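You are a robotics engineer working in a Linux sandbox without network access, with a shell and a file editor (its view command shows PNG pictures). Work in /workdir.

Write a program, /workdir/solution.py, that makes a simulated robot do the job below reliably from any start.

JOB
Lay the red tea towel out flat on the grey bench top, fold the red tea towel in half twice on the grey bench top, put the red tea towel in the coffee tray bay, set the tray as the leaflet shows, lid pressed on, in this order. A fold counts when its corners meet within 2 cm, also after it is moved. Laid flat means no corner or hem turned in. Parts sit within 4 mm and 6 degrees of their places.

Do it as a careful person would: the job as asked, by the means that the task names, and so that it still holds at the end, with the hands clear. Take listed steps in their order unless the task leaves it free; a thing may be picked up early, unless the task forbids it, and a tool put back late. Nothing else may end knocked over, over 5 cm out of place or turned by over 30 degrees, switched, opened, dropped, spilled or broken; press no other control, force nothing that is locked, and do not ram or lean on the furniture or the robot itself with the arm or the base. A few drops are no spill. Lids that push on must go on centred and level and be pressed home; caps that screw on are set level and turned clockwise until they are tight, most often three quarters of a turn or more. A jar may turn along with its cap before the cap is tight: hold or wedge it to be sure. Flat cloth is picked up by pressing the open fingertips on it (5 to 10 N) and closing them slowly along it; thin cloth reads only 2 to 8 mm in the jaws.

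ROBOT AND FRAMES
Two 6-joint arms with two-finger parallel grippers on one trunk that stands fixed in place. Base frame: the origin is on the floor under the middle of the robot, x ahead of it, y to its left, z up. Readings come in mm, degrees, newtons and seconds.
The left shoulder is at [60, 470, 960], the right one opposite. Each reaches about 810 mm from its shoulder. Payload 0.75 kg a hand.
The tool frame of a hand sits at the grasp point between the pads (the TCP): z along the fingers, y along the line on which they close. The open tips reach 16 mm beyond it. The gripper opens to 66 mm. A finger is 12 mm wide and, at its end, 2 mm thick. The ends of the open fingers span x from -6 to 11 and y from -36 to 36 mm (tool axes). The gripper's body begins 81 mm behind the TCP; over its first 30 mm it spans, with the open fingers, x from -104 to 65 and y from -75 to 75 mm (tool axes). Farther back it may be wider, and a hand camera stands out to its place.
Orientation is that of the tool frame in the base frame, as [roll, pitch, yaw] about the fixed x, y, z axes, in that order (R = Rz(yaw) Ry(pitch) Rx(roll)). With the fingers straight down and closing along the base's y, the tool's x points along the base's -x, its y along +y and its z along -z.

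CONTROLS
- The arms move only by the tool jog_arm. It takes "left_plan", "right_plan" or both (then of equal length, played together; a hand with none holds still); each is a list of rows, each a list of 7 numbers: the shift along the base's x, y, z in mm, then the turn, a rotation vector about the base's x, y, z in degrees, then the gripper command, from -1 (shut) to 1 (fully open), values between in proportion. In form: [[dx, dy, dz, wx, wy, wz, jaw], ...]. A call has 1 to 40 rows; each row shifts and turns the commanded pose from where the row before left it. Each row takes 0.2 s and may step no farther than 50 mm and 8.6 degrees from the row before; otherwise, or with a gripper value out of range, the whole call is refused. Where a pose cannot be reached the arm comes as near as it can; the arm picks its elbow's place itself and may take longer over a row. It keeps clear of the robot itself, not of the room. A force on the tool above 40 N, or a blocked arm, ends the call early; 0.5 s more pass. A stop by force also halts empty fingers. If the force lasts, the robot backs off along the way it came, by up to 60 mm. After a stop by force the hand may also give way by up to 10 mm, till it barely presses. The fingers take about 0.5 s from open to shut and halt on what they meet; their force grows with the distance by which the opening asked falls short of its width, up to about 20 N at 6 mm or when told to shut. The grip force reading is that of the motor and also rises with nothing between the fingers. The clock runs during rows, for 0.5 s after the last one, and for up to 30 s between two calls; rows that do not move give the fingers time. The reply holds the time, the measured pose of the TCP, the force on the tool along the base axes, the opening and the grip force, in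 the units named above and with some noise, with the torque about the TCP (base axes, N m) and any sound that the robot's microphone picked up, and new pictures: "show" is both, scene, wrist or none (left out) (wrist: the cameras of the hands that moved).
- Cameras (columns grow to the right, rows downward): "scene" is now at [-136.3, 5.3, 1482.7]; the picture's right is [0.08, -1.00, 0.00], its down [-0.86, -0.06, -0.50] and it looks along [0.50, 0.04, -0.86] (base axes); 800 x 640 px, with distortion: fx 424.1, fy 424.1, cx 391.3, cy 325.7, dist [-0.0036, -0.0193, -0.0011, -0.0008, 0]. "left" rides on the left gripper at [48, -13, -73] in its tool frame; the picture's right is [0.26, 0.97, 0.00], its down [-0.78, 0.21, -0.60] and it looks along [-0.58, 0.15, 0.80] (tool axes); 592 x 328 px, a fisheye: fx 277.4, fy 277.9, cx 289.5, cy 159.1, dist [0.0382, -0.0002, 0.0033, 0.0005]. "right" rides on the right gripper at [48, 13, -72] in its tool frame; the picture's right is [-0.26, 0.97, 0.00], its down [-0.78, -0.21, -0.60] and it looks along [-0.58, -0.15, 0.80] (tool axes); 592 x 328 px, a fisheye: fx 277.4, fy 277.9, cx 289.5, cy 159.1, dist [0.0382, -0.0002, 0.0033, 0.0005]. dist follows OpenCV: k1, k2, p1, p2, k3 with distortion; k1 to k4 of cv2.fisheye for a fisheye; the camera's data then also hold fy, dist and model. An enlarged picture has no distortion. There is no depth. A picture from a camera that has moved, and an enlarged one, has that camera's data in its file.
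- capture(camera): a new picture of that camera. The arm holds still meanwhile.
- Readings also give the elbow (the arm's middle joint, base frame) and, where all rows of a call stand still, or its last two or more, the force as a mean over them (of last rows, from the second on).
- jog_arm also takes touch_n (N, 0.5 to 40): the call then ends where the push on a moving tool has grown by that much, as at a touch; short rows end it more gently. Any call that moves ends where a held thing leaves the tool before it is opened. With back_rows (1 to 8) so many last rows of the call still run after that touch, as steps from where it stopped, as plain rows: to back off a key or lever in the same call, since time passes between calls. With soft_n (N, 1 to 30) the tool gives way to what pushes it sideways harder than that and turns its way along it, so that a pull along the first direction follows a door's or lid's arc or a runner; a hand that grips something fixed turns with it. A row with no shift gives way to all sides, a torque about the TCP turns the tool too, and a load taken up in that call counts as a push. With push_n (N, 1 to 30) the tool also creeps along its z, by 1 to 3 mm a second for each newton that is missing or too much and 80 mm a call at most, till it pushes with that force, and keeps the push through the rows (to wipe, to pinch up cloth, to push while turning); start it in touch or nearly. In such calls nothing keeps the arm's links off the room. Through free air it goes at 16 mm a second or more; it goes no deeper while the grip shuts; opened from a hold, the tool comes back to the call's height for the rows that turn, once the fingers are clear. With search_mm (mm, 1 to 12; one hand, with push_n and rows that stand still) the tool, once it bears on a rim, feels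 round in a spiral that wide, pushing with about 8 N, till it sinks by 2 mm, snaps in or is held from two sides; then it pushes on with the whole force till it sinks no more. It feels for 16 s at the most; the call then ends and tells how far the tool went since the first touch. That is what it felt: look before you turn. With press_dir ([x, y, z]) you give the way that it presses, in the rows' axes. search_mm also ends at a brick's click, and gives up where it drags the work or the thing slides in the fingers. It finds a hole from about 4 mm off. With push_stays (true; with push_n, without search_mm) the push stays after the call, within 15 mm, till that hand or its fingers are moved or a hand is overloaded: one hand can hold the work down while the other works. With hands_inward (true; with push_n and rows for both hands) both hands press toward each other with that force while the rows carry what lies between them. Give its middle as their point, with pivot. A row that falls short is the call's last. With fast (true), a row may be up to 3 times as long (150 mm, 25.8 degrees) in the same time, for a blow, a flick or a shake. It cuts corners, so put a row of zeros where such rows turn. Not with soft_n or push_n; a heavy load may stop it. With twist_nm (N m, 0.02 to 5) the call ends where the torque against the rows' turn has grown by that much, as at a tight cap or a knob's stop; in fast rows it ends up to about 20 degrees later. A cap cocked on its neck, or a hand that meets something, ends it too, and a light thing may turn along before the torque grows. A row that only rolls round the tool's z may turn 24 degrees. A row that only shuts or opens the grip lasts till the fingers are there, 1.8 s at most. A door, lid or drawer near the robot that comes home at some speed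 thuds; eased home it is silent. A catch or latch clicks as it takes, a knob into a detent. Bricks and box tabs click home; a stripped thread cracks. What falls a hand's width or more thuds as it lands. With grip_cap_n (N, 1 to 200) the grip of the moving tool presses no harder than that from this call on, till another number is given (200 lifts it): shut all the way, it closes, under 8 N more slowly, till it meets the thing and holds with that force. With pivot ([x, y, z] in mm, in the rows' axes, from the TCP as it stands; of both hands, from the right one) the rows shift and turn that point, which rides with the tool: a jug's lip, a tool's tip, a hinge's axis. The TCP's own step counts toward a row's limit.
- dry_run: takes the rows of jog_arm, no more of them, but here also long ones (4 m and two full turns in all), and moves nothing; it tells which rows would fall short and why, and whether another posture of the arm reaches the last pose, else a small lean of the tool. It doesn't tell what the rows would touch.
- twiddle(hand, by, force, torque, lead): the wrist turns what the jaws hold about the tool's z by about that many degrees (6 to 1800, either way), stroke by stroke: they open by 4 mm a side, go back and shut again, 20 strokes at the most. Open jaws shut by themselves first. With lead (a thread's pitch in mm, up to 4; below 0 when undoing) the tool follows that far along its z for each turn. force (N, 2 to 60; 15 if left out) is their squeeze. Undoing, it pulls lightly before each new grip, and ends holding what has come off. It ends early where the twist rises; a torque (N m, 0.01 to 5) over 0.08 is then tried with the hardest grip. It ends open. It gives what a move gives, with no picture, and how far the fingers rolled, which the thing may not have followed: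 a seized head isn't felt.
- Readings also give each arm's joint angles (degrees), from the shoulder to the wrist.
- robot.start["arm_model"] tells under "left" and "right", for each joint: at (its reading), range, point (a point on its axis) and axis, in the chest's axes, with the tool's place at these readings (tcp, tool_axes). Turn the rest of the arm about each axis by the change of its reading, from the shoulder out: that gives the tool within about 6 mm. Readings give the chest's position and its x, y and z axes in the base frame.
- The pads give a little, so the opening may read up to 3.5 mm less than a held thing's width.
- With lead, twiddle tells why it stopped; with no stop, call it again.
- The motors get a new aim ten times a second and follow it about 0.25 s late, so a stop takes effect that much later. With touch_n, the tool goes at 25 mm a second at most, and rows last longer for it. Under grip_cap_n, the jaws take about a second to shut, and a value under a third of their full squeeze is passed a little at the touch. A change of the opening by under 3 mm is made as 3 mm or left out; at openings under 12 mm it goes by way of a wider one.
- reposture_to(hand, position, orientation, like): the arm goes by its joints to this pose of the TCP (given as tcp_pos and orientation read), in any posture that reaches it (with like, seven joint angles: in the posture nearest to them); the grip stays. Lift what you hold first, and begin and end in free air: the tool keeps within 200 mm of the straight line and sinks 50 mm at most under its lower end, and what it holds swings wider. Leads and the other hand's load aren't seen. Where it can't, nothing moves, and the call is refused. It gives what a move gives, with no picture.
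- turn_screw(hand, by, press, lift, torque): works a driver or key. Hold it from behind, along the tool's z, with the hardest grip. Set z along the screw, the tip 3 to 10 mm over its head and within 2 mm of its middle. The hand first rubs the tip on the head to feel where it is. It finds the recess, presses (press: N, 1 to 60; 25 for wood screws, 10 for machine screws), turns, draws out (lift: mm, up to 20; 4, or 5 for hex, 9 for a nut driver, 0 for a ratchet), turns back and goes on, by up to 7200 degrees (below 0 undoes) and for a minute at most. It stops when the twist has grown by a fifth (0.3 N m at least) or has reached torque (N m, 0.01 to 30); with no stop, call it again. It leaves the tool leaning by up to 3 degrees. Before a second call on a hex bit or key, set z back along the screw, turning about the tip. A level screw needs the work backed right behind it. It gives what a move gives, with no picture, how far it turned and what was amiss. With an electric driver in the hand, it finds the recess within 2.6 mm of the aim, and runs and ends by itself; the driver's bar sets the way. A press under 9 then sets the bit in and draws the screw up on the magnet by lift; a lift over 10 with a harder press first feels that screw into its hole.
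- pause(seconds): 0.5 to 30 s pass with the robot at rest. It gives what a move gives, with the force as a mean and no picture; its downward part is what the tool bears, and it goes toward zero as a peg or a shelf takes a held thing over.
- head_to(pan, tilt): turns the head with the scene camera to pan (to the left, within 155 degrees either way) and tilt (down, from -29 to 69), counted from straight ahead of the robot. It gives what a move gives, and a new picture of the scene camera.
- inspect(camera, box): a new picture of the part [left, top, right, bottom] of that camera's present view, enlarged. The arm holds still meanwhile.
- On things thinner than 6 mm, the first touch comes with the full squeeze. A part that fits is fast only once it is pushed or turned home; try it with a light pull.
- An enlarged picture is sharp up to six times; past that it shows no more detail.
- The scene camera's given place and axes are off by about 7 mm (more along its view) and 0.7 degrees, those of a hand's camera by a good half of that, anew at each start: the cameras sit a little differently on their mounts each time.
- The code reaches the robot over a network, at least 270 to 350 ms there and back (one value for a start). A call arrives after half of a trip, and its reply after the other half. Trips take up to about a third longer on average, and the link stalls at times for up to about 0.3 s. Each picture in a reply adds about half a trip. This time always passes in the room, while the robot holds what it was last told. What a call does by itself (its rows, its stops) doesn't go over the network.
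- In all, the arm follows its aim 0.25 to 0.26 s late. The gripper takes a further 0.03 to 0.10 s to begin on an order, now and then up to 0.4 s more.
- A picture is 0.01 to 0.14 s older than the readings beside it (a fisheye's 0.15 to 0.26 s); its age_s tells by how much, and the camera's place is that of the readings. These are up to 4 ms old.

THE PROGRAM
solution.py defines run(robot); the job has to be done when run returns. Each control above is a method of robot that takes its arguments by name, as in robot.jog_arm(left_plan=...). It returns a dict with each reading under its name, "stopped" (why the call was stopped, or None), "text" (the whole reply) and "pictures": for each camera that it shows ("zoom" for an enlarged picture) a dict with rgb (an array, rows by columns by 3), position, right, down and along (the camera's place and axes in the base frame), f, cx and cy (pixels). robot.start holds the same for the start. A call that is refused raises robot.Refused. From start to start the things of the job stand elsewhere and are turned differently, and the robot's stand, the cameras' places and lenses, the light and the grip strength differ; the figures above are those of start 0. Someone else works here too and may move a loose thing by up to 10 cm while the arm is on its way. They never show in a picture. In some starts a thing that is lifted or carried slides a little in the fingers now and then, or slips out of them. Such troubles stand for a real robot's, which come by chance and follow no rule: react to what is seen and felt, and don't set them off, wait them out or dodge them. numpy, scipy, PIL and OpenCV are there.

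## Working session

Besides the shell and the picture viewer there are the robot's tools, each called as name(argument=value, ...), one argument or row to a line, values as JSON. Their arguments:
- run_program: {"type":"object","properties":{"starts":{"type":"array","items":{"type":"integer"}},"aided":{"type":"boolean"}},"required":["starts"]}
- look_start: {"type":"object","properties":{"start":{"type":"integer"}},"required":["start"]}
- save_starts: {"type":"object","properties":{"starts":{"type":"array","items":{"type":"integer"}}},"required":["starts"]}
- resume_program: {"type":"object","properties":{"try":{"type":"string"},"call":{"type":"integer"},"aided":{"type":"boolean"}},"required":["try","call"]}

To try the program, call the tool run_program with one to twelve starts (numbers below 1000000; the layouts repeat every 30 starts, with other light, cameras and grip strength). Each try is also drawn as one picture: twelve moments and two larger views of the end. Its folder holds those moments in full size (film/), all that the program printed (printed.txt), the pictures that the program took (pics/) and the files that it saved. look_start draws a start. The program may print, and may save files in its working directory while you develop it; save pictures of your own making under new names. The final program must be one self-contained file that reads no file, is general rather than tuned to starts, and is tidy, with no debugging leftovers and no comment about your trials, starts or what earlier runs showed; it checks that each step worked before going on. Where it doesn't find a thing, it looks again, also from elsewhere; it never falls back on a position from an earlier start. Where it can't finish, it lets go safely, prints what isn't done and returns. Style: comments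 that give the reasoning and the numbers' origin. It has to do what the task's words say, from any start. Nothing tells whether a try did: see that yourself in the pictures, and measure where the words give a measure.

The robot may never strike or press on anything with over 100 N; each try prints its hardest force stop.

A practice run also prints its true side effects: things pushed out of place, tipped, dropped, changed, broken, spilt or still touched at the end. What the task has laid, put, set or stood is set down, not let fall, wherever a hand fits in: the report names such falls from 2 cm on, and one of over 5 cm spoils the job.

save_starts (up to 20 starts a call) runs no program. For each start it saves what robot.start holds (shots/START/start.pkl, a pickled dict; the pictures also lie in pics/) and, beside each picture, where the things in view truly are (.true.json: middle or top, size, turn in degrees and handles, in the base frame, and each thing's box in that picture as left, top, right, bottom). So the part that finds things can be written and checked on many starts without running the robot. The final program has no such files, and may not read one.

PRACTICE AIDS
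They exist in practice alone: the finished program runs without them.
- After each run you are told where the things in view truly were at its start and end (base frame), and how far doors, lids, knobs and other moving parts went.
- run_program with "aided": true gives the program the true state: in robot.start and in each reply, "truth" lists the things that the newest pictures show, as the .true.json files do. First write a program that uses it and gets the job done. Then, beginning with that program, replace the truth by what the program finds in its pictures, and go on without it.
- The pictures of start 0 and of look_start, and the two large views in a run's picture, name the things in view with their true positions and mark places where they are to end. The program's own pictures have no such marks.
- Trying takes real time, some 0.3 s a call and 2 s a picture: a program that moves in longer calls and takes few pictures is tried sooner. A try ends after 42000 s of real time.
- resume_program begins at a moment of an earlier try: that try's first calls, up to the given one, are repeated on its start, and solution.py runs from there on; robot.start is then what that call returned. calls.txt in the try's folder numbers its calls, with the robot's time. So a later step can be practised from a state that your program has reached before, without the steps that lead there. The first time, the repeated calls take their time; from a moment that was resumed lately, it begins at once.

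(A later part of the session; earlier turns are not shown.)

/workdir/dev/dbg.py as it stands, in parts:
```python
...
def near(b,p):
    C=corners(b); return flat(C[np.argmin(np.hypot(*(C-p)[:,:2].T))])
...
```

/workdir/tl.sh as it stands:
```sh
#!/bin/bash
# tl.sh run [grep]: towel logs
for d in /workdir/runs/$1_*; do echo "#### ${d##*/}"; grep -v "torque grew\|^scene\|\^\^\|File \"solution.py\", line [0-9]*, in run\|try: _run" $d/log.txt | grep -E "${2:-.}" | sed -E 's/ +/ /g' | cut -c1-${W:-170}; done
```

```bash
cd /workdir; cat dev/fold.py; cat dev/m1.py dev/m2.py dev/wrap.py dev/e2.py; cat b.sh
```

```text
# ---------------------------------------------------------------------------
# Folding
# ---------------------------------------------------------------------------

def far_corners(bot, hems, guess, ahead, width):
    """For each hand the corner on which it is to lay its own, and the heading of that end."""
    end, ahead = find_end(bot.zoom(at_height(guess - 50 * toward(ahead), BENCH), 150 + width / 2.5), guess, ahead, width)
    v = toward(ahead + 90)
    return {arm: Hem(end + arm.side * width / 2 * v, -arm.side * v, -toward(ahead), hem.along - 2, hem.depth)
            for arm, hem in hems.items()}, ahead


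def come_down(bot, pair, corners, ahead, lean, steps, reach=20):
    """Bring each hand toward its corner by steps of (mm short, height), aiming anew by its own camera between them."""
    Rs = {arm: pair.pose(arm, at_height(corner.corner, BENCH + 22), ahead, lean)[1] for arm, corner in corners.items()}
    for k, (short, height) in enumerate(steps):
        if k:
            L('   aim',*[corner.align(arm.look(), reach)[:2] for arm, corner in corners.items()])
        bot.move({arm: [(at_height(corner.grasp - short * toward(ahead), BENCH + height) - Rs[arm] @ TIPS, Rs[arm])]
                  for arm, corner in corners.items()}, step=9)
        keep(*corners)
    L('   lean',*[(a.R[:,2]@about_z(ahead))[:2]*57.3 for a in corners])


def roll_crease(bot, corners, mapped, ahead, half):
    """Edge each hand forward until its end of the crease has rolled to the middle of the cloth.

    A pinch takes more or less cloth, by 2 cm. The crease tells how much, since it moves on in jumps of 21 mm,
    and for a pinch of the usual depth the last jump comes 37 mm short of the corner."""
    u, limits = toward(ahead), {}
    moving, middle = list(corners), sum(corner.corner for corner in mapped.values()) / 2 - half * u
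    while moving:
        view = bot.zoom(at_height(middle, BENCH), 270); o=''
        for arm in list(moving):
            short, below = (corners[arm].grasp - arm.tips) @ u, mapped[arm].to_crease(view); o+=' | %s s%.0f z%.0f B%d'%(arm.name[0],short,arm.tips[2]-740,below)
            if below < limits.setdefault(arm, np.clip(below - 10, half + 5, half + 11)) or short < 26:
                corners[arm].depth += short - 37 if short < 54 else 0
                moving.remove(arm)
        L(_n[0],o,*(['  T',(globals()['corners'](bot)@u).round(),globals()['corners'](bot)[:,2]-740] if 'truth' in bot.now else []))
        if moving and bot.rows({arm: [[*(2 * u), 0, 0, 0, arm.jaw]] * 3 for arm in moving})["stopped"]:
            raise Undone("the fold was hindered")


def first_fold(bot, site, sheet):
    """Turn the near long hem over onto the far one. Lifting it also draws the far one within reach."""
    flat_piece = Piece(sheet, 0)
    ahead, u = flat_piece.ahead, flat_piece.u
    pair, hems = take_near_hem(bot, sheet); L(_n[0],'HELD 1')
    start = flat(bot.left.tips + bot.right.tips) / 2
    foot = vec(max(285, site.edge + 25), start[1], BENCH)
    pair.go((at_height(start, BENCH + 50), ahead, 0), (foot + 5 * u + 85 * UP, ahead, -10), (foot + 135 * UP, ahead, -21),
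            (foot + 20 * u + 122 * UP, ahead, -28), step=12)
    corners, ahead = far_corners(bot, hems, foot + 215 * u, ahead, LENGTH)
    mapped = copy.deepcopy(list(corners.values()))
    pair.go((foot + 65 * u + 100 * UP, ahead, -35), step=12)
    come_down(bot, pair, corners, ahead, -35, [(85, 75), (62, 60)], 35)
    roll_crease(bot, corners, dict(zip(corners, mapped)), ahead, WIDTH / 2)
    come_down(bot, pair, corners, ahead, -35, [(19, 60), (10, 42), (2, 25)]); bot.zoom(at_height(foot+130*u,740),270); pf(bot,'low')
    let_down(bot, hems)
    return Piece(site.towel(), ahead + 90)


def let_down(bot, arms):
    bot.move({arm: [(arm.p, None)] for arm in arms}, width=34)
    bot.call("pause", seconds=0.5)
    bot.move({arm: [(arm.p - 50 * arm.R[:, 2], None)] for arm in arms}, step=12)
    park(bot, *arms)


def end_grip(arm, ahead):
    """The hands lean apart, both with the camera on the left, to fit side by side at the strip's end."""
    return leaning(down(ahead + 90), -arm.side * toward(ahead + 90), 20 if arm.side > 0 else 28)


def strip_place(bot, site):
    """The near end and the heading with most room for the strip, which has to point between leaflet and tray."""
    leaflet = placed(line((0, -210, 0), (0, 210, 0), 3).reshape(-1, 3), site.leaflet)
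    tray = placed(line((-128, -185, 0), (128, -185, 0), 3).reshape(-1, 3), site.tray)

    def room(place):
        near, ahead = vec(*place[:2], 0), place[2]
        left, right = near + WIDTH / 4 * toward(ahead + 90), near - WIDTH / 4 * toward(ahead + 90)
        local = abs((np.vstack([leaflet, tray]) - near - LENGTH / 2 * toward(ahead)) @ about_z(ahead))[:, :2] - (LENGTH / 2, WIDTH / 4)
        gaps = (np.where(local.max(1) > 0, np.hypot(*local.clip(0).T), local.max(1)).min(), left[0] - site.edge, right[0] - 330,
                right[1] - (site.home[1] - 90), 590 - dist(left, bot.left.shoulder), 620 - dist(right, bot.right.shoulder))
        return min(*gaps, 35) - 0.25 * abs(ahead - 38) - 0.05 * dist(near, (345, 0))
    best = max(lattice(range(320, 421, 10), range(-70, 141, 10), range(25, 56, 5)), key=room); L('   place',best,'%.0f'%room(best))
    return vec(*best[:2], 0), best[2]


def slew(bot, site, strip):
    """Turn the strip on the bench until one end points at the robot, where both hands reach it."""
    near, ahead = strip_place(bot, site)
    middle, half = near + LENGTH / 2 * toward(ahead), LENGTH / 2 - 40
    drag(bot, {arm: [strip.middle + t * (middle - strip.middle)    # drawn apart a little, so that it stays smooth
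                     + arm.side * (half + 3 * (t > 0)) * toward(strip.ahead + t * (ahead - strip.ahead)) for t in np.linspace(0, 1, 10)]
               for arm in (bot.left, bot.right)})
    return Piece(site.towel(), ahead)


def scoop(bot, arm, hem, R, entry):
    """Take a corner of several layers by its faces: a finger goes under where the hem is raised, and runs along it."""
    R, opening = leaning(R, hem.inward, 45), 64
    lower = -np.sign(R[2, 1]) * R[:, 1]
    finger = R @ TIPS + opening / 2 * lower

    def at(along, depth, z):
        return at_height(hem.corner + along * hem.leg + depth * hem.inward, z) - finger, R
    arm.move(*travel(arm, *at(20, -25, BENCH + 35)), width=FULL_WIDTH, step=45)
    arm.calibrate()
    f=hem.align(arm.look(), 32)
    arm.go(*at(20, -20, BENCH + 15), width=opening, step=12)
    arm.rows(still(arm, 8), **pressing(3))
    floor = (arm.p + finger)[2]
    g=hem.align(arm.look(), 20, lambda p: floor); L('   scoop shift',f[:2],g[:2],'floor %.0f'%floor)
    arm.move(at(25, -25, floor + 25), at(entry - 4, -20, floor + 25), at(entry - 2, -10, floor + 2), step=8)
    arm.go(*at(entry, hem.depth, floor + 2), step=6, **pressing(2)); arm.look(); pf(bot,'under')
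    arm.move(at(entry - 10, hem.depth + 2, floor + 5), at(hem.along, hem.depth, floor + 4), step=5); h=copy.deepcopy(hem); h.align(arm.look(),20,lambda p: floor+10); d=arm.p+finger-h.corner; L('   in jaws %.0f %.0f'%(d@hem.leg,d@hem.inward),'moved',((h.corner-hem.corner)@np.array([hem.leg,hem.inward]).T)); pf(bot,'slid')
    widths = np.append(np.linspace(opening, 12, 6), [0, 0, 0])
    arm.rows([[*(less / 2 * lower), 0, 0, 0, jaw_for(width)] for less, width in zip(-np.diff(widths), widths[1:])])


def second_fold(bot, site, strip):
    """Turn the strip's near end over onto its far one. Lifting it also draws the far one within reach."""
    arms, ahead, u = (bot.left, bot.right), strip.ahead, strip.u
    left, right = arms
    hems = {arm: Hem(corner.point, -arm.side * strip.v, u, along, depth)
            for arm, corner, (along, depth) in zip(arms, strip.spread.quad(ahead), ((P.get('al',14), P.get('dl',27)), (20, 21)))}
    hems[left].rise = P.get('up',25)
    pinch(bot, {left: hems[left]}, {left: end_grip(left, ahead)}, thick=2); L(_n[0],'HELD K')
    scoop(bot, right, hems[right], end_grip(right, ahead), strip.width - 50); L(_n[0],'HELD 2')
    start = flat(left.tips + right.tips) / 2
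    pair = Pair(bot, (left.tips - right.tips) @ strip.v - 3, {arm: end_grip(arm, 0) for arm in arms}); L('   span %.0f'%pair.span)
    bot.move({arm: arm.arc(*pair.pose(arm, at_height(start + arm.side * pair.span / 2 * strip.v, BENCH + 55), ahead, 0))
              for arm in arms}, step=10, twist=5); held(right,hems[right])
    # The crease is to lie as near as the head still sees it, and as far right as the hand keeps off the crockery.
    crease = vec(max(300, site.edge + 70), max(site.home[1] - 120, -125), BENCH)
    pair.go((crease - 15 * u + 110 * UP, ahead, -7), (crease - 66 * u + 175 * UP, ahead, -13), (crease - 30 * u + 150 * UP, ahead, -18), step=12)
    corners, ahead = far_corners(bot, hems, crease + LENGTH / 2 * u, ahead, strip.width)
    for corner in corners.values():
        corner.along, corner.depth = corner.along + 5, 24
    end, u = sum(corner.grasp for corner in corners.values()) / 2, toward(ahead)
    mapped = dict(zip(corners, copy.deepcopy(list(corners.values())))); snap(bot,'far',corners[right].corner)
    pair.go(*[(at_height(end - short * u, BENCH + height), ahead, -22) for short, height in ((175, 135), (135, 95))], step=11)
    come_down(bot, pair, corners, ahead, -22, [(100, 70), (80, 60)], 35)
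    def note():
        view=bot.zoom(at_height(end-100*u,750),190); L(_n[0],*[' | %s s%.0f z%.0f B%d'%(a.name[0],(corners[a].grasp-a.tips)@u,a.tips[2]-740,mapped[a].to_crease(view)) for a in arms]); uv(bot,ahead,'  ')
    for a in arms: corners[a].align(a.look(),20)
    come_down(bot, pair, corners, ahead, -22, [(62, 58), (46, 55)]); note()
    come_down(bot, pair, corners, ahead, -22, [(31, 40), (19, 25)]); note(); right.look()
    let_down(bot, arms)
    return Piece(site.towel(), ahead)


# ---------------------------------------------------------------------------
# Into the bay
# ---------------------------------------------------------------------------

def sight_bay(bot, site):
    """Hold the empty hand over the bay and find where it truly is there."""
    arm, bay = bot.left, placed(BAY, site.tray)
    sight, R = Sight(arm), down(site.tray[2] + 90)
    arm.move(*travel(arm, at_height(bay + vec(30, 0, 0), 850), R), width=FULL_WIDTH, step=45)
    for _ in range(3):
        v=sight.look(placed(np.concatenate([TRAY_EDGES, TRAY_FOOT]), site.tray), bay).view; dbg(drawn(v,placed(np.concatenate([TRAY_EDGES, TRAY_FOOT]), site.tray)))
        if sight.sure:
            return sight.offset
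    return np.zeros(3)


def put_in_bay(bot, site, packet):
    """Tow the packet over the rim by its closed corner. Hanging, it would fall open; trailing, its layers stay as they lie."""
    arm = bot.left
    start = packet.middle - (packet.length / 2 - 35) * packet.u + (packet.width / 2 - 32) * packet.v
    goal = flat(placed(vec(70, -265, 0), site.tray))
    bend = vec(start[0], 0.65 * start[1] + 0.35 * goal[1], 0)
    drag(bot, {arm: [*np.linspace(start, bend, 4)[:3], *np.linspace(bend, goal - vec(10, 50, 0), 6), goal]})
    packet = Piece(site.towel(), -60); uv(bot,packet.ahead,'SHOVED'); snap(bot,'shoved',packet.middle+60*packet.u-45*packet.v)
    bay, along = placed(BAY, site.tray) - flat(sight_bay(bot, site)), site.tray[2]; L(_n[0],'BAY',bay)
    hem = Hem(packet.middle - packet.length / 2 * packet.u + packet.width / 2 * packet.v, -packet.v, packet.u, P.get('a3',12), P.get('d3',34))
    pinch(bot, {arm: hem}, {arm: upright(arm, hem.spot, packet.u, side=packet.ahead + 90)}, thick=2.5); L(_n[0],'HELD 3'); pf(bot,'held')
    def over(x, y, z, spine):
        return reaching(arm, at_height(bay + about_z(along) @ vec(x, y, 0), BENCH + z), down(along + spine + 90))
    x, y, _ = about_z(-along) @ (arm.tips - bay); H=P.get('H',65)
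    arm.move(over(x, y + 20, H, packet.ahead), over(85, -160, H, -55), step=14); pf(bot,'down')
    arm.move(over(85, 0, H, -53), step=14); pf(bot,'down')
    arm.move(over(60, 35, H, -42), over(0, 55, H, -22), over(-40, 62, H - 10, -8), over(-74, 62, 34, 0), step=10); bot.zoom(bay,200); pf(bot,'in'); L(_n[0],'IN')
    keep(arm)
    arm.go(*over(-70, 58, 24, 0), step=6)
    arm.grip(24)
    bot.call("pause", seconds=0.5)
    arm.go(arm.p + 60 * UP, step=10)
    park(bot, arm); snap(bot,'bay',bay+vec(30,-20,0),150); pf(bot,'BAYED')


def bring_tray_back(bot, site):
    """Each hand draws the tray as far as it reaches. It stops 12 mm short, for the finger between it and the board."""
    for _ in range(5):
        site.see_tray()
        if dist(site.tray, site.home) < 30:
            return
        arm = bot.left if site.tray[1] > 230 else bot.right
        site.pull_tray(arm, -1, 185 if arm is bot.left else site.home[1] + 12)
        park(bot, arm)
    raise Undone("the tray would not slide back")
def run(robot):
    P.update(PARAMS)
    bot=Bot(robot); site=Site(bot); holder=None
    for k in range(4):
        if bot.now['clock']>750: return
        try:
            sheet=lay_flat(bot,site,holder); L('FLAT',_n[0],bot.now['clock'])
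            strip=first_fold(bot,site,sheet); pf(bot,'FOLD1'); uv(bot,strip.ahead,'  ')
            if strip.length>415 or strip.width>165: raise Undone('strip')
            for s in (1,-1): snap(bot,'strip',strip.middle+s*150*strip.u-30*strip.v)
            strip=slew(bot,site,strip); pf(bot,'SLEWED')
            for s in (1,-1): snap(bot,'slewed',strip.middle+s*150*strip.u-30*strip.v)
            packet=second_fold(bot,site,strip); uv(bot,packet.ahead,'FOLD2'); snap(bot,'packet',packet.middle+60*packet.u-45*packet.v)
            if packet.length>225 or packet.width>185: raise Undone('packet')
            put_in_bay(bot,site,packet); uv(bot,0,'BAY'); break
        except Undone as e:
            L(_n[0],'UNDONE',e); holder=one_hand(bot)
    if bot.now['clock']>1200: return
    bring_tray_back(bot,site); L(_n[0],'BACK',bot.now['clock'],site.tray-site.home); uv(bot,0,'BACK')
    if bot.now['clock']>900: return
    set_tray(bot,site.tray,site.leaflet)
def probe(bot,site,sheet):
    fp=Piece(sheet,0); ahead,u=fp.ahead,fp.u; good=flaws(sheet)<20
    pair,hems=take_near_hem(bot,sheet); L(_n[0],'HELD 1')
    if not good: return pair
    extra=float(_rng.choice((0,12,24))); pair.span+=extra
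    start=flat(bot.left.tips+bot.right.tips)/2
    foot=vec(max(285,site.edge+25),start[1],BENCH)
    pair.go((at_height(start,BENCH+50),ahead,0),(foot+5*u+85*UP,ahead,-10),(foot+135*UP,ahead,-21),(foot+20*u+122*UP,ahead,-28),step=12)
    cs,ahead=far_corners(bot,hems,foot+215*u,ahead,LENGTH); mapped=copy.deepcopy(list(cs.values()))
    for c in cs.values(): c.along-=extra/2-2; c.depth=24
    pair.go((foot+65*u+100*UP,ahead,-35),step=12); o=[]
    for steps in ([(95,80),(76,62)],[(61,60)],[(45,60)]):
        come_down(bot,pair,cs,ahead,-35,steps,35); v=bot.zoom(at_height(foot+110*u,740),270); o+=[[m.to_crease(v) for m in mapped]]
    L(_n[0],'PROBE',extra,*np.array(o).T.ravel()); pair.span-=extra
    return pair
def run(robot):
    P.update(PARAMS)
    bot=Bot(robot); site=Site(bot); holder=None
    while bot.now['clock']<P['T']-250:
        try:
            take_diagonal(bot,site,holder or pick_up(bot,site)); lay_triangle(bot,site); pair=take_long_hem(bot,site); L(_n[0],'LONG HEM')
            while 1:
                lay_sheet(bot,site,pair); sheet=site.towel(); pt(bot,'SHEET')
                if bot.now['clock']>P['T']-80: return
                pair=probe(bot,site,sheet)
        except Undone as e:
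            L(_n[0],'UNDONE',e); holder=one_hand(bot)
_run=run
def run(robot):
    try: _run(robot)
    except Exception:
        import traceback; L(traceback.format_exc()[-900:])
def run(robot):
    P.update(PARAMS)
    bot=Bot(robot); site=resumed(bot); sheet=site.towel()
    if sheet.area>80000:
        strip=first_fold(bot,site,sheet); pf(bot,'FOLD1')
    else: strip=Piece(sheet,60)
    if strip.ahead>60 or strip.middle[0]<400: strip=slew(bot,site,strip); pf(bot,'SLEWED')
    packet=second_fold(bot,site,strip); uv(bot,packet.ahead,'FOLD2')
    put_in_bay(bot,site,packet); uv(bot,0,'BAY')
#!/bin/bash
cd /workdir; cat "$@" > solution.py && python3 -m py_compile solution.py && echo built
```

```bash
cd /workdir; ./tl.sh 164 "PINCH|HOLD|BITE|PROBE|SHEET|UNDONE" | head -70
```

```text
#### 164_start32
 HOLD l d47 w 5.1 f 32 (39 29 -41) (-53 -24 12)
 PINCH l 0 47 0 1 6 6 -1.9 46.5 4.6 5.9 -0.13 1
 HOLD l d26 w 0.0 f 25 (10 -41 -13)
 PINCH l 22 26 0 1 6 6 5.8 23.4 1.7 0.5 -0.04 0
 HOLD l d28 w 0.0 f 23 (5 -4 -21)
 PINCH l 22 28 0 1 6 6 -5.2 9.0 -9.2 -0.2 -0.10 0
 HOLD l d30 w 0.0 f 25 (1 17 -19)
 PINCH l 22 30 0 1 6 6 -10.9 3.8 -13.1 -0.4 -0.01 0
 HOLD l d32 w 0.0 f 23 (9 24 -46)
 PINCH l 22 32 0 1 6 6 -1.7 30.0 -22.8 0.3 -0.05 0
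148 UNDONE the cloth could not be pinched
 HOLD l d26 w 0.0 f 24 (6 -17 -19)
 PINCH l 22 26 0 1 6 6 5.4 16.0 0.8 0.2 -0.20 0
 HOLD l d28 w 0.0 f 19 (-41 -46 -1) (3 40 -15)
 PINCH l 22 28 0 1 6 6 -14.5 31.9 -0.1 -0.0 -0.16 0
 HOLD l d30 w 0.0 f 25 (-36 -25 -2) (10 59 -24)
 PINCH l 22 30 0 1 6 6 -32.6 7.7 -4.1 -0.3 -0.03 0
 HOLD l d32 w 0.0 f 25 (-33 -10 -17)
 PINCH l 22 32 0 1 6 6 -16.5 30.4 -14.8 0.2 0.00 0
244 UNDONE the cloth could not be pinched
 HOLD l d26 w 0.0 f 23 (20 8 -14)
 PINCH l 22 26 0 1 6 6 11.7 17.5 -3.1 0.2 0.06 0
 HOLD l d28 w 0.0 f 25 (-29 -43 -3) (22 36 -20)
 PINCH l 22 28 0 1 6 6 -19.5 26.9 -2.4 0.4 -0.07 0
 HOLD l d30 w 0.0 f 18 (-26 5 -13)
 PINCH l 22 30 0 1 6 6 -20.6 34.2 -0.2 -0.0 -0.25 0
 HOLD l d32 w 0.0 f 25 (-27 7 -15)
 PINCH l 22 32 0 1 6 6 -13.1 33.9 -17.2 -0.1 0.02 0
340 UNDONE the cloth could not be pinched
 HOLD l d26 w 0.0 f 25 (38 4 -21)
 PINCH l 22 26 0 1 6 6 21.4 26.5 -0.3 -0.0 -0.16 0
 HOLD l d28 w 1.6 f 33 (27 5 13)
 PINCH l 22 28 0 1 6 6 20.7 14.5 -0.0 0.3 -0.02 1
 BITE l 22 2 18 13 287
 BITE r 22 -11 64 13 288
421 SHEET t=819 300,176,1 305,-206,12 593,-214,1 594,171,1 top 12 open 0.99
 HOLD l d21 w 0.0 f 25 (48 -22 -15)
 HOLD r d21 w 2.0 f 4 (26 5 19)
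 PINCH l 44.0 21.0 0.5 1.0 10.0 99 50.7 17.3 -0.1 2.0 -0.06 0
 PINCH r 27.0 21.0 -1.5 1.0 10.0 99 34.1 20.8 0.0 -0.0 -0.04 1
 HOLD l d17 w 1.2 f 32 (16 -5 -5)
 PINCH l 22.0 17.0 0.5 1.0 5.0 2 22.1 9.0 0.1 0.6 -0.05 1
478 PROBE 24.0 168 164 149 166 166 144
 BITE l -1 -3 19 -6 290
 BITE r 5 -4 21 8 298
491 SHEET t=947 579,186,6 580,-192,1 320,-200,1 322,193,1 top 16 open 0.93
 HOLD l d21 w 2.3 f 8 (36 -19 -8)
 HOLD r d21 w 2.3 f 28 (42 -17 6)
 PINCH l 44.0 21.0 0.5 1.0 10.0 6 48.7 18.7 0.1 1.2 0.10 1
 PINCH r 44.0 21.0 0.5 1.0 10.0 6 47.6 15.2 0.0 1.0 0.05 1
 BITE l 29 -19 31 -17 250
 BITE r 31 -29 36 -1 265
526 SHEET t=1017 321,206,1 306,-189,6 550,-199,13 546,194,3 top 19 open 0.88
 HOLD l d17 w 1.6 f 32 (25 -7 -1)
 HOLD r d21 w 0.0 f 9 (41 -22 -19)
 PINCH l 22.0 17.0 -0.5 1.0 5.0 6 28.7 18.6 2.3 0.5 0.06 1
 PINCH r 44.0 21.0 -1.5 1.0 5.0 6 47.4 20.4 0.2 -1.2 -0.02 0
 HOLD r d25 w 1.6 f 32 (40 -12 1)
 PINCH r 44.0 25.0 0.5 0.0 5.0 2 46.1 7.9 0.4 1.5 0.02 1
 BITE l 7 -8 24 -0 289
 BITE r -2 -10 43 -5 292
577 SHEET t=1120 582,184,4 579,-208,1 319,-207,1 324,189,1 top 7 open 0.95
#### 164_start34
 HOLD l d47 w 2.3 f 33 (-12 42 -33)
 PINCH l 0 47 0 1 6 6 -7.8 43.0 0.2 6.1 -0.05 1
 HOLD r d26 w 2.2 f 11 (28 8 2)
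 PINCH r 22 26 0 1 6 6 30.5 13.0 3.6 0.4 0.00 1
 BITE l 52 -18 -14 45 290
 BITE r 34 -1 30 -2 261
```

```bash
cd /workdir; cat > tmp/scan.py <<'E'
import glob,re,numpy as np,sys
rows=[]
for d in sorted(glob.glob('runs/164_*')):
    last={}; holds={}; lines=open(d+'/log.txt').read().split('\n'); first=True
    pend=[]
    for l in lines:
        t=l.split()
        if not t: continue
        if t[0]=='HOLD':
            m=re.findall(r'\((-?\d+) (-?\d+) (-?\d+)\)',l); holds[t[1]]=(float(t[4]),float(t[6]),[tuple(map(int,x)) for x in m])
        elif t[0]=='PINCH':
            v=list(map(float,t[2:])); r=dict(d=d[-2:],arm=t[1],along=v[0],depth=v[1],bias=v[2],sweep=v[3],push=v[4],n=v[5],eA=v[6],eD=v[7],dz=v[8],roll=v[9],tq=v[10],held=int(v[11]),w=holds[t[1]][0],f=holds[t[1]][1],c=holds[t[1]][2])
            r['retry']=t[1] in last and not last[t[1]]['held']
            r['z0']=prevz.get(t[1]) if 'prevz' in dir() else None
            rows.append(r); last[t[1]]=r
        elif t[0]=='BITE':
            if t[1] in last: last[t[1]]['bite']=list(map(float,t[2:]))
        elif 'PROBE' in t:
            v=list(map(float,t[2:]))
            for a,B in (('l',v[1:4]),('r',v[4:7])): last[a]['B']=B; last[a]['extra']=v[0]
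        elif 'SHEET' in t:
            C=np.array([list(map(int,x.split(','))) for x in t[3:7]]); far=C[np.argsort(-C[:,0])[:2]]; near=C[np.argsort(-C[:,0])[2:]]
            prevz={}
            for a,s in (('l',1),('r',-1)):
                if a in last: last[a]['kink']=far[np.argmax(s*far[:,1]),2]
                prevz[a]=near[np.argmax(s*near[:,1]),2]
            last={}
        elif 'UNDONE' in t:
            for a in last: last[a]['undone']=' '.join(t[2:])+str(wd)
            last={}
        elif t[0]=='widths': wd=l.split('widths')[1]
        else: wd='' if 'wd' not in dir() else wd
S=[r for r in rows if r['push']!=6]
if __name__=='__main__':
    print(len(rows),len(S))
    F=[r for r in S if not r['retry']]
    for k,lv in (('along',[(20,28),(29,39),(40,70)]),('depth',[(17,17),(21,21),(25,25)]),('bias',[(-2,-1),(-.6,0),(0,1)]),('sweep',[(0,0),(1,1)]),('push',[(5,5),(10,10)]),('n',[(2,2),(6,99)])):
        for a,b in lv:
            G=[r for r in F if a<=r[k]<=b]; H=[r for r in S if a<=r[k]<=b and r['held']]
            bt=[r['bite'][0] for r in H if 'bite' in r]; B=[r['B'] for r in H if 'B' in r]; K=[r['kink'] for r in H if 'kink' in r]
            print(k,a,'held %d/%d'%(sum(r['held'] for r in G),len(G)),'bite %.0f±%.0f'%(np.median(bt),np.std(bt)),'B61ok %d/%d B45 %d'%(sum(b[1]>=158 for b in B),len(B),sum(b[2]>=158 for b in B)),'kink %d/%d'%(sum(k>=6 for k in K),len(K)),'weak %d/%d'%(sum(r['f']<15 for r in H),len(H)))
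    for r in sorted(S,key=lambda r:(r['depth'],r['along'])):
        print(r['d'],r['arm'],'R' if r['retry'] else ' ','a%.0f d%.0f b%.1f s%d p%d n%d'%(r['along'],r['depth'],r['bias'],r['sweep'],r['push'],r['n']),'|%.0f %.0f z%.0f r%.1f'%(r['eA'],r['eD'],r['dz'],r['roll']),'| w%.1f f%.0f'%(r['w'],r['f']),*r['c'][:1],'bite %.0f/%.0f'%(r['bite'][0],r['bite'][4]) if 'bite' in r else '',*([int(r['extra']),*map(int,r['B'])] if 'B' in r else []),'k%d'%r['kink'] if 'kink' in r else '',r.get('undone','')[-22:])
E
python3 tmp/scan.py | cut -c1-130 | head -175
```

```text
263 216
along 20 held 37/47 bite 17±14 B61ok 23/34 B45 8 kink 16/48 weak 13/53
along 29 held 37/48 bite 14±11 B61ok 22/28 B45 9 kink 10/43 weak 9/50
along 40 held 44/65 bite 14±19 B61ok 18/34 B45 10 kink 17/51 weak 12/57
depth 17 held 40/56 bite 12±13 B61ok 20/33 B45 9 kink 14/48 weak 6/56
depth 21 held 32/50 bite 14±11 B61ok 24/30 B45 12 kink 11/44 weak 14/46
depth 25 held 46/54 bite 20±19 B61ok 19/33 B45 6 kink 18/50 weak 14/58
bias -2 held 35/52 bite 17±12 B61ok 19/31 B45 7 kink 17/46 weak 17/51
bias -0.6 held 40/50 bite 16±20 B61ok 22/34 B45 10 kink 10/48 weak 12/53
bias 0 held 43/58 bite 14±11 B61ok 22/31 B45 10 kink 16/48 weak 5/56
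sweep 0 held 57/71 bite 14±13 B61ok 28/46 B45 16 kink 18/69 weak 20/79
sweep 1 held 61/89 bite 16±17 B61ok 35/50 B45 11 kink 25/73 weak 14/81
push 5 held 53/76 bite 14±13 B61ok 27/39 B45 14 kink 18/62 weak 8/70
push 10 held 65/84 bite 16±17 B61ok 36/57 B45 13 kink 25/80 weak 26/90
n 2 held 49/70 bite 14±14 B61ok 23/44 B45 12 kink 17/63 weak 10/72
n 6 held 69/90 bite 16±16 B61ok 40/52 B45 15 kink 26/79 weak 24/88
32 l R a22 d17 b0.5 s1 p5 n2 |22 9 z0 r0.6 | w1.2 f32 (16, -5, -5) bite -1/290 24 168 164 149 k6 
32 l   a22 d17 b-0.5 s1 p5 n6 |29 19 z2 r0.5 | w1.6 f32 (25, -7, -1) bite 7/289 k4 
34 l R a22 d17 b-1.5 s0 p10 n2 |33 11 z0 r0.9 | w1.8 f33 (23, -4, 3) bite 1/290 k7 
34 r   a22 d17 b0.5 s0 p5 n6 |23 2 z1 r0.9 | w1.5 f33 (23, -5, -12)   the fingers [0.0, 1.5]
35 l   a22 d17 b-0.5 s1 p5 n2 |33 23 z0 r1.6 | w1.4 f29 (22, 1, 3) bite 3/294 k1 
35 r   a22 d17 b0.5 s1 p10 n99 |23 15 z-1 r1.1 | w2.6 f2 (-1, 0, 0) bite 20/277 0 165 165 146 k10 
35 r R a22 d17 b0.5 s1 p5 n2 |25 18 z0 r1.1 | w1.6 f29 (6, -15, -6)  0 166 167 166  the fingers [1.8, 0.0]
43 r   a22 d17 b-0.5 s1 p5 n99 |30 16 z1 r0.7 | w2.3 f20 (26, 1, 7) bite 16/294 24 172 163 163 k1 
43 r   a22 d17 b0.5 s1 p10 n6 |25 10 z0 r1.1 | w0.0 f25 (26, -27, -11)   
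47 r   a22 d17 b0.5 s0 p5 n6 |22 5 z-0 r1.0 | w0.8 f31 (3, -2, 11) bite 18/289 k15 
47 r R a22 d17 b-0.5 s0 p10 n2 |23 7 z0 r0.4 | w0.0 f24 (6, -9, -15)   
53 l   a22 d17 b-1.5 s1 p5 n6 |22 12 z0 r-1.5 | w0.0 f26 (5, -20, -18)   
53 l R a22 d17 b-0.5 s0 p10 n2 |23 6 z-0 r0.2 | w0.8 f33 (7, 1, 13) bite 17/293 0 147 148 148 k1 
53 l   a22 d17 b0.5 s1 p10 n6 |25 16 z-0 r1.3 | w1.1 f33 (13, -7, -7) bite 1/286 24 169 170 151 k6 
53 r   a22 d17 b-0.5 s1 p10 n2 |28 20 z-0 r0.3 | w1.8 f32 (4, -1, 4) bite 24/274 0 157 158 149 k1 
56 r R a22 d17 b-1.5 s1 p10 n99 |35 16 z-0 r-0.4 | w1.0 f26 (11, -3, 13) bite 16/289 24 147 146 147 k1 
56 r   a22 d17 b-0.5 s0 p5 n2 |26 16 z-1 r2.3 | w2.1 f26 (20, -29, -4) bite 68/186 k2 
56 l R a22 d17 b-0.5 s1 p5 n2 |26 10 z0 r-0.0 | w1.8 f26 (15, -1, 0) bite 39/253 k13 
56 l   a22 d17 b-0.5 s0 p10 n6 |38 13 z1 r2.2 | w1.8 f26 (18, -4, 22) bite 27/288 12 156 144 136 k6 
57 r   a22 d17 b0.5 s1 p5 n2 |22 14 z0 r0.6 | w0.7 f32 (9, 2, 12) bite 16/293 24 151 151 129 k1 
57 l   a22 d17 b-1.5 s0 p10 n2 |26 12 z-0 r-0.3 | w1.8 f33 (21, -10, -7) bite 10/284 0 139 139 139 k1 
57 r   a22 d17 b0.5 s0 p5 n2 |23 3 z-0 r1.3 | w0.7 f33 (9, 1, 12) bite 38/272 24 146 147 148 k1 
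57 l R a22 d17 b-1.5 s1 p10 n2 |29 16 z0 r-0.3 | w1.8 f33 (27, -2, -9) bite 3/274 24 169 169 150 k1 
37 r   a26 d17 b-1.5 s0 p5 n6 |26 2 z0 r-0.8 | w0.9 f0 (19, 8, -16)   
34 l   a33 d17 b-1.5 s0 p5 n6 |35 5 z0 r-0.7 | w1.2 f34 (22, 1, 22) bite 10/289 24 172 172 165 k1 
34 r R a33 d17 b-1.5 s1 p5 n2 |39 16 z0 r-0.3 | w0.9 f33 (32, 2, 20) bite 23/282 k1 
35 l   a33 d17 b-0.5 s1 p10 n99 |36 10 z0 r-0.3 | w1.0 f29 (18, -18, -13) bite 13/278 0 163 163 143 k4 
35 r R a33 d17 b-1.5 s0 p5 n6 |34 4 z0 r-1.0 | w0.0 f22 (21, -7, -11)   
35 r   a33 d17 b0.5 s0 p5 n6 |34 3 z-0 r1.1 | w1.4 f29 (14, -3, 19) bite 19/294 k5 
36 l   a33 d17 b-1.5 s1 p5 n2 |31 12 z0 r-1.7 | w0.0 f23 (26, -26, -27)   
36 r   a33 d17 b-1.5 s1 p10 n2 |44 17 z1 r-0.7 | w1.9 f30 (19, 7, 16)  0 172 173 156  the fingers [0.9, 1.9]
37 l   a33 d17 b-0.5 s1 p10 n2 |36 15 z0 r-0.2 | w1.4 f33 (6, -21, -15) bite 2/289 0 164 162 157 k1 
43 l R a33 d17 b-0.5 s0 p5 n2 |37 4 z1 r0.8 | w1.7 f8 (24, -19, -7)   the fingers [0.0, 1.4]
47 l R a33 d17 b-1.5 s1 p10 n2 |41 17 z0 r-0.2 | w1.2 f32 (21, -1, -18) bite 14/274 k1 
47 r   a33 d17 b-1.5 s0 p10 n2 |36 8 z0 r-0.4 | w1.6 f30 (17, -15, -4) bite 2/290 k1 
47 l   a33 d17 b0.5 s1 p10 n6 |38 13 z-0 r1.0 | w2.0 f31 (17, -6, 17)   the fingers [1.6, 0.0]
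47 r R a33 d17 b-1.5 s0 p10 n6 |37 14 z-1 r-0.1 | w0.0 f23 (17, -11, -16)   
56 l   a33 d17 b-0.5 s1 p5 n2 |32 12 z0 r-0.4 | w0.0 f20 (34, -10, -12)   
56 r   a33 d17 b0.5 s1 p5 n6 |41 21 z3 r2.1 | w1.8 f26 (29, -8, 17) bite 2/297 0 166 164 144 k2 
56 r   a33 d17 b0.5 s0 p10 n6 |37 0 z0 r1.1 | w1.3 f26 (24, -4, 17) bite 7/297 0 168 168 167 k1 
57 l   a33 d17 b0.5 s1 p10 n2 |36 12 z-0 r1.0 | w0.0 f26 (36, -23, -13)   
57 l   a33 d17 b0.5 s1 p10 n6 |36 13 z0 r1.0 | w0.0 f25 (32, -18, -11)   
39 r   a36 d17 b-1.5 s1 p10 n2 |40 12 z0 r-1.3 | w1.2 f33 (39, -2, 11)   the fingers [0.0, 1.1]
43 l   a36 d17 b0.5 s0 p10 n6 |39 8 z0 r2.2 | w2.6 f8 (23, 0, -3) bite 25/263 12 164 161 142 k13 
34 l   a44 d17 b-0.5 s1 p10 n6 |54 20 z-0 r0.7 | w1.9 f4 (38, 8, 30) bite -2/294 24 167 167 147 k1 
34 l R a44 d17 b-1.5 s0 p10 n2 |56 12 z1 r0.3 | w2.2 f8 (40, -3, 12) bite 9/291 12 169 170 166 k3 
34 r   a44 d17 b-1.5 s1 p10 n2 |51 17 z-0 r-0.0 | w2.3 f33 (47, -8, 4) bite 32/263 k9 
35 l   a44 d17 b0.5 s1 p5 n2 |50 20 z-1 r1.2 | w1.4 f29 (30, 27, -7) bite 7/273 k3 
36 r   a44 d17 b0.5 s1 p5 n99 |48 10 z0 r1.2 | w1.2 f30 (31, -26, -15) bite 14/257 k1 
37 l   a44 d17 b0.5 s1 p10 n99 |57 16 z-0 r2.7 | w1.4 f33 (32, -29, -10) bite -3/292 k1 
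37 r   a44 d17 b0.5 s1 p5 n2 |45 11 z0 r0.7 | w0.0 f26 (38, -27, -15)   
37 l   a44 d17 b-0.5 s0 p5 n6 |45 8 z0 r0.2 | w1.9 f33 (28, -22, -3) bite 1/289 0 165 165 166 k1 
37 l   a44 d17 b-1.5 s0 p10 n2 |46 5 z0 r-1.1 | w0.0 f25 (37, -16, -12)   
37 l R a44 d17 b-0.5 s0 p5 n2 |48 8 z2 r-0.1 | w0.9 f33 (31, -11, 25) bite 12/297 0 153 149 149 k1 
39 l   a44 d17 b-1.5 s0 p5 n2 |44 3 z0 r-1.2 | w0.0 f26 (22, -10, -12)   
39 r   a44 d17 b-1.5 s0 p5 n6 |47 14 z0 r-0.8 | w2.0 f7 (35, -13, 9) bite 14/290 k10 
43 l   a44 d17 b0.5 s1 p10 n2 |51 19 z-0 r1.9 | w0.0 f22 (44, -30, -10)   
47 r   a44 d17 b0.5 s1 p10 n2 |50 21 z-0 r1.4 | w0.0 f24 (29, -28, -11)   
47 l R a44 d17 b-1.5 s0 p10 n6 |50 6 z0 r-0.0 | w1.2 f31 (22, -21, -14)   the fingers [0.0, 1.6]
47 r   a44 d17 b-0.5 s1 p5 n6 |46 13 z0 r0.0 | w1.6 f31 (24, -7, -5) bite 27/254 24 158 153 135 k22 
53 l R a44 d17 b-1.5 s0 p10 n2 |55 12 z-0 r0.1 | w1.2 f33 (33, -4, 24) bite 4/296 12 183 171 170 k1 
53 r   a44 d17 b0.5 s1 p10 n99 |50 11 z-0 r1.5 | w0.0 f26 (44, -19, -16)   
53 r R a44 d17 b-0.5 s0 p10 n6 |54 14 z-0 r1.5 | w1.6 f33 (32, 2, 26) bite 14/291 24 149 149 128 k1 
53 l   a44 d17 b0.5 s1 p5 n6 |51 19 z2 r1.5 | w1.4 f32 (34, -10, 9) bite 5/290 0 153 152 134 k4 
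53 l   a44 d17 b-1.5 s1 p5 n2 |50 16 z0 r-0.5 | w0.0 f25 (16, -26, -14)   
55 l   a44 d17 b-1.5 s1 p10 n2 |57 22 z-1 r0.3 | w1.2 f33 (38, -20, -16) bite 8/265 12 155 154 154 k1 
55 r   a44 d17 b-0.5 s1 p10 n2 |48 8 z0 r-0.1 | w1.2 f34 (35, -12, 20) bite 17/292 12 157 138 139 k12 
55 r   a44 d17 b-0.5 s1 p10 n6 |52 23 z0 r1.2 | w2.0 f33 (57, -13, 11) bite 22/293 24 174 162 163 k1 
56 l R a44 d17 b-0.5 s0 p5 n6 |50 4 z1 r0.8 | w1.3 f26 (41, 2, 26) bite 4/288 12 149 146 144 k1 
56 l   a44 d17 b-0.5 s0 p10 n6 |48 11 z0 r1.2 | w1.8 f27 (49, -11, -4) bite -4/294 0 166 166 165 k1 
57 r   a44 d17 b-0.5 s0 p5 n99 |48 7 z0 r0.6 | w0.0 f25 (38, -9, -18)   
57 r   a44 d17 b-0.5 s0 p10 n6 |46 10 z0 r0.5 | w0.0 f26 (31, -4, -13)   
36 l   a46 d17 b0.5 s1 p5 n99 |54 16 z-1 r1.7 | w1.6 f30 (56, -11, 11) bite 18/277 k11 
36 l   a46 d17 b0.5 s0 p10 n6 |47 6 z0 r1.6 | w1.2 f30 (48, -1, 0) bite 6/269 k11 
47 r   a46 d17 b0.5 s1 p10 n2 |52 18 z-0 r1.9 | w1.6 f31 (34, -2, 16)   the fingers [0.0, 1.6]
34 l   a22 d21 b-0.5 s1 p5 n2 |32 22 z0 r1.0 | w0.0 f26 (15, -26, -14)   
34 r   a22 d21 b0.5 s0 p5 n2 |30 5 z1 r1.6 | w1.5 f33 (27, 4, 9) bite -0/291 12 158 158 144 k1 
34 r   a22 d21 b0.5 s0 p10 n6 |25 8 z-0 r1.4 | w0.0 f26 (23, -13, -12)   
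35 r R a22 d21 b-1.5 s1 p5 n6 |30 17 z0 r-1.1 | w0.6 f0 (10, -22, -18)   
36 l R a22 d21 b-1.5 s1 p10 n6 |26 15 z0 r-1.2 | w1.9 f13 (4, -1, 17) bite 25/282 0 151 151 152 k1 
37 r   a22 d21 b-1.5 s1 p10 n2 |31 28 z2 r-0.0 | w1.9 f10 (16, 2, 17) bite 14/295 k1 
37 r R a22 d21 b0.5 s1 p5 n6 |29 24 z1 r1.4 | w1.4 f33 (8, -17, -5) bite 9/286 12 169 168 168 k3 
47 l   a22 d21 b0.5 s1 p10 n2 |27 17 z-0 r1.1 | w0.0 f24 (17, -29, -16)   
47 r   a22 d21 b-0.5 s0 p10 n6 |28 12 z-0 r1.0 | w0.0 f24 (11, -12, -16)   
55 r   a22 d21 b-0.5 s0 p10 n99 |26 9 z0 r0.6 | w1.6 f33 (30, 8, 15) bite 25/284 k1 
55 l   a22 d21 b-0.5 s1 p5 n6 |22 16 z0 r-0.2 | w2.0 f4 (19, 1, -5)   the fingers [0.8, 2.4]
56 l   a22 d21 b0.5 s0 p5 n6 |22 10 z0 r1.2 | w1.8 f26 (23, -9, -7) bite 14/277 0 165 164 144 k1 
56 r   a22 d21 b-0.5 s0 p10 n6 |27 13 z0 r0.6 | w2.1 f5 (20, -2, -1) bite -1/297 12 163 161 156 k5 
57 l R a22 d21 b0.5 s0 p5 n6 |30 10 z1 r2.0 | w1.3 f33 (21, -3, 12) bite 1/296 0 166 166 167 k2 
57 l   a22 d21 b0.5 s1 p5 n2 |24 16 z1 r0.9 | w1.8 f33 (15, 2, -15) bite 5/275 0 168 168 156 k1 
57 l R a22 d21 b-0.5 s0 p10 n6 |33 10 z1 r1.1 | w1.1 f34 (21, -4, 14) bite 5/289 24 167 166 166 k5 
57 r R a22 d21 b-1.5 s0 p5 n2 |26 9 z0 r0.1 | w1.8 f33 (14, 2, 17) bite 18/296 24 168 169 161 k2 
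47 l   a23 d21 b0.5 s1 p10 n2 |26 17 z-0 r1.3 | w1.6 f31 (11, -3, 17) bite 20/293 k7 
32 r   a27 d21 b-1.5 s1 p10 n99 |34 21 z0 r-0.0 | w2.0 f4 (26, 5, 19) bite 5/298 24 166 166 144 k1 
35 r   a27 d21 b0.5 s0 p10 n6 |32 7 z2 r1.5 | w2.0 f29 (1, -5, -11) bite 33/256 k4 
34 l   a33 d21 b-1.5 s1 p5 n99 |38 13 z0 r-0.4 | w0.0 f25 (33, -23, -21)   
34 r   a33 d21 b-1.5 s1 p10 n6 |34 20 z-1 r-1.1 | w2.0 f4 (33, 0, 18) bite 14/296 24 157 158 135 k1 
35 r   a33 d21 b-0.5 s1 p5 n2 |41 21 z0 r0.6 | w0.0 f20 (22, -34, -14)   
37 l   a33 d21 b-0.5 s1 p5 n2 |36 16 z0 r0.1 | w1.5 f33 (28, -12, 22) bite 24/293 24 167 162 161 k1 
37 r   a33 d21 b-1.5 s1 p10 n6 |35 15 z-0 r-1.3 | w2.6 f14 (28, -5, 5) bite 34/262 k16 
37 r   a33 d21 b0.5 s0 p5 n2 |34 7 z3 r1.2 | w1.9 f33 (45, 4, -31) bite 2/242 k16 
37 l   a33 d21 b-0.5 s0 p10 n2 |33 9 z0 r-0.0 | w1.5 f33 (27, -13, 16) bite 20/295 12 164 164 160 k1 
37 r R a33 d21 b-1.5 s1 p5 n2 |39 18 z-0 r-0.7 | w0.0 f26 (24, -32, -28)   
39 r R a33 d21 b-0.5 s0 p10 n2 |40 9 z-0 r0.8 | w0.0 f0 (24, -18, -17)   
39 r R a33 d21 b0.5 s1 p10 n6 |38 15 z0 r1.1 | w1.8 f16 (15, -4, 20) bite 18/296 24 169 169 147 k2 
43 l R a33 d21 b-0.5 s0 p5 n6 |36 4 z0 r0.3 | w0.9 f34 (23, 5, 18) bite 5/291 24 166 166 164 k1 
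47 l   a33 d21 b-1.5 s0 p5 n6 |38 11 z3 r0.6 | w2.0 f12 (32, -2, 11) bite 7/293 24 173 174 153 k1 
47 r R a33 d21 b0.5 s0 p10 n2 |37 12 z-0 r1.8 | w1.6 f30 (10, -20, -14)   the fingers [1.6, 0.0]
53 l   a33 d21 b-1.5 s0 p5 n2 |38 6 z0 r-0.8 | w0.0 f26 (25, -16, -14)   
53 r   a33 d21 b0.5 s0 p5 n2 |35 5 z1 r1.2 | w1.2 f33 (19, -13, -16) bite 7/281 12 173 167 167 k2 
53 l R a33 d21 b0.5 s1 p10 n2 |37 22 z-0 r1.2 | w0.0 f26 (21, -42, -14)   
53 l   a33 d21 b-1.5 s1 p10 n99 |36 15 z0 r-1.3 | w1.4 f33 (14, 4, -18) bite 0/282 24 172 172 153 k9 
56 l   a33 d21 b-1.5 s1 p5 n2 |37 20 z-0 r-1.0 | w0.0 f21 (35, -27, -14)   
56 l R a33 d21 b-0.5 s1 p10 n99 |38 18 z0 r0.3 | w0.0 f21 (37, -27, -22)   
56 l R a33 d21 b0.5 s0 p10 n2 |34 8 z1 r1.2 | w1.8 f26 (32, 6, -16) bite 23/266 k1 
56 l   a33 d21 b-1.5 s1 p10 n2 |46 22 z-1 r0.1 | w1.8 f26 (34, -11, 15) bite 12/273 0 164 164 161 k6 
57 r   a33 d21 b0.5 s0 p5 n2 |35 5 z-0 r1.4 | w0.9 f32 (19, 4, 17) bite 14/296 k1 
57 r   a33 d21 b0.5 s0 p10 n2 |39 10 z1 r1.7 | w1.8 f33 (29, -2, 10) bite -0/299 k1 
57 r   a33 d21 b0.5 s1 p5 n6 |34 13 z0 r0.5 | w0.2 f0 (23, -20, -17)   
39 l   a37 d21 b-1.5 s1 p10 n6 |43 19 z0 r-0.0 | w1.9 f11 (11, 3, 31) bite 15/297 24 162 162 142 k1 
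32 l   a44 d21 b0.5 s1 p10 n99 |51 17 z-0 r2.0 | w0.0 f25 (48, -22, -15)   
32 l   a44 d21 b0.5 s1 p10 n6 |49 19 z0 r1.2 | w2.3 f8 (36, -19, -8) bite 29/250 k3 
32 r   a44 d21 b0.5 s1 p10 n6 |48 15 z0 r1.0 | w2.3 f28 (42, -17, 6) bite 31/265 k13 
32 r   a44 d21 b-1.5 s1 p5 n6 |47 20 z0 r-1.2 | w0.0 f9 (41, -22, -19)   
34 r   a44 d21 b-0.5 s0 p5 n99 |48 4 z0 r-0.0 | w1.6 f33 (41, 8, 27) bite 14/296 k1 
34 l   a44 d21 b-0.5 s0 p10 n2 |46 8 z-0 r0.2 | w2.6 f4 (40, -13, 2) bite 34/262 k7 
36 l   a44 d21 b-0.5 s0 p5 n6 |48 8 z0 r0.8 | w0.0 f24 (36, -14, -16)   
36 l R a44 d21 b0.5 s1 p5 n6 |50 19 z2 r1.6 | w1.9 f30 (41, -12, 0) bite 9/288 0 164 172 166 k1 
37 r   a44 d21 b-0.5 s1 p10 n2 |47 17 z-1 r0.1 | w0.0 f26 (38, -34, -17)   
39 l   a44 d21 b0.5 s1 p10 n99 |51 9 z0 r1.2 | w0.0 f0 (29, -27, -19)   
39 l R a44 d21 b0.5 s0 p10 n2 |46 6 z-0 r1.8 | w1.6 f33 (16, -27, -9) bite 23/275 12 150 150 150 k1 
43 r   a44 d21 b-0.5 s0 p5 n6 |49 13 z0 r0.7 | w2.0 f4 (37, 0, 16) bite 12/297 0 169 169 149 k1 
43 l   a44 d21 b-1.5 s0 p10 n6 |45 9 z0 r-0.7 | w0.0 f26 (42, -11, -15)   
43 l R a44 d21 b-1.5 s0 p10 n6 |46 4 z0 r-1.0 | w0.0 f0 (28, -24, -16)   
47 l   a44 d21 b-1.5 s1 p10 n6 |49 18 z0 r-0.9 | w2.4 f10 (14, -11, 2) bite 28/275 12 171 169 152 k13 
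47 l   a44 d21 b0.5 s1 p10 n2 |56 25 z-0 r2.6 | w0.0 f24 (40, -36, -11)   
53 r R a44 d21 b0.5 s0 p10 n6 |52 9 z0 r2.1 | w1.8 f30 (37, -10, 18) bite 15/294 0 177 176 171 k1 
53 r   a44 d21 b-0.5 s0 p5 n2 |47 6 z0 r0.0 | w1.2 f27 (34, 0, 21) bite 5/285 12 168 157 147 k1 
53 l R a44 d21 b-1.5 s0 p10 n2 |50 14 z-0 r-0.4 | w1.4 f33 (20, -19, -14) bite 17/277 12 148 149 150 k17 
55 l   a44 d21 b-0.5 s1 p10 n6 |48 16 z-0 r0.1 | w1.2 f33 (36, 4, 20) bite 10/278 24 157 163 163 k15 
56 l R a44 d21 b-1.5 s0 p5 n6 |50 14 z0 r-0.1 | w0.0 f21 (49, -15, -16)   
56 l   a44 d21 b-1.5 s0 p10 n6 |58 15 z0 r-0.0 | w0.0 f21 (46, -33, -9)   
56 r   a44 d21 b-1.5 s1 p10 n6 |50 29 z1 r-0.4 | w2.1 f7 (37, -18, 1) bite 30/263 k3 
57 r   a44 d21 b-1.5 s1 p10 n2 |48 22 z-0 r-0.3 | w1.8 f33 (32, -5, 22) bite 19/297 0 142 142 143 k1 
57 l   a44 d21 b-1.5 s0 p5 n6 |43 13 z0 r-1.2 | w0.0 f24 (42, -20, -18)   
37 r R a48 d21 b-1.5 s1 p10 n6 |63 22 z0 r0.8 | w1.7 f33 (43, -9, -11) bite 39/241 0 140 130 121 k16 
34 l   a22 d25 b-0.5 s1 p5 n6 |22 23 z0 r-0.2 | w1.8 f24 (7, 1, 8) bite 13/289 24 166 165 143 k2 
35 r   a22 d25 b-1.5 s0 p5 n2 |26 10 z0 r0.2 | w1.8 f30 (5, 0, 19) bite 25/293 k13 
35 l   a22 d25 b-1.5 s0 p10 n2 |22 10 z0 r-0.7 | w1.8 f5 (4, 0, 11)  0 166 162 154  the fingers [1.8, 0.0]
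35 r   a22 d25 b0.5 s1 p10 n2 |23 25 z-0 r1.3 | w0.0 f23 (9, -34, -10)   
35 r   a22 d25 b-0.5 s0 p5 n6 |22 12 z0 r0.2 | w2.2 f4 (4, -1, 18)   the fingers [1.9, 1.0]
36 l   a22 d25 b-0.5 s1 p5 n2 |24 19 z0 r-0.6 | w0.0 f23 (14, -25, -13)   
36 r   a22 d25 b-1.5 s0 p5 n6 |24 13 z-0 r-0.4 | w1.9 f12 (22, 2, 21) bite 19/292 12 169 169 149 k2 
36 l R a22 d25 b-0.5 s1 p10 n6 |28 22 z-1 r0.7 | w1.9 f30 (3, -2, 2) bite 28/270 12 167 161 144 k9 
36 r   a22 d25 b-0.5 s0 p10 n6 |28 16 z0 r1.0 | w1.9 f9 (6, -2, 19) bite 35/276 k1 
37 l   a22 d25 b0.5 s0 p10 n2 |23 8 z0 r1.2 | w1.9 f33 (9, -8, 10) bite 4/295 k1 
37 r R a22 d25 b-0.5 s0 p10 n2 |27 14 z0 r1.2 | w2.0 f6 (2, -2, 17) bite 8/294 24 172 172 172 k1 
39 l   a22 d25 b-1.5 s0 p5 n6 |26 12 z0 r-0.0 | w1.6 f33 (17, -5, 19) bite 21/292 k7 
43 r   a22 d25 b-0.5 s0 p10 n2 |25 9 z0 r0.3 | w1.2 f33 (7, -7, 10) bite 7/295 0 168 156 149 k1 
```

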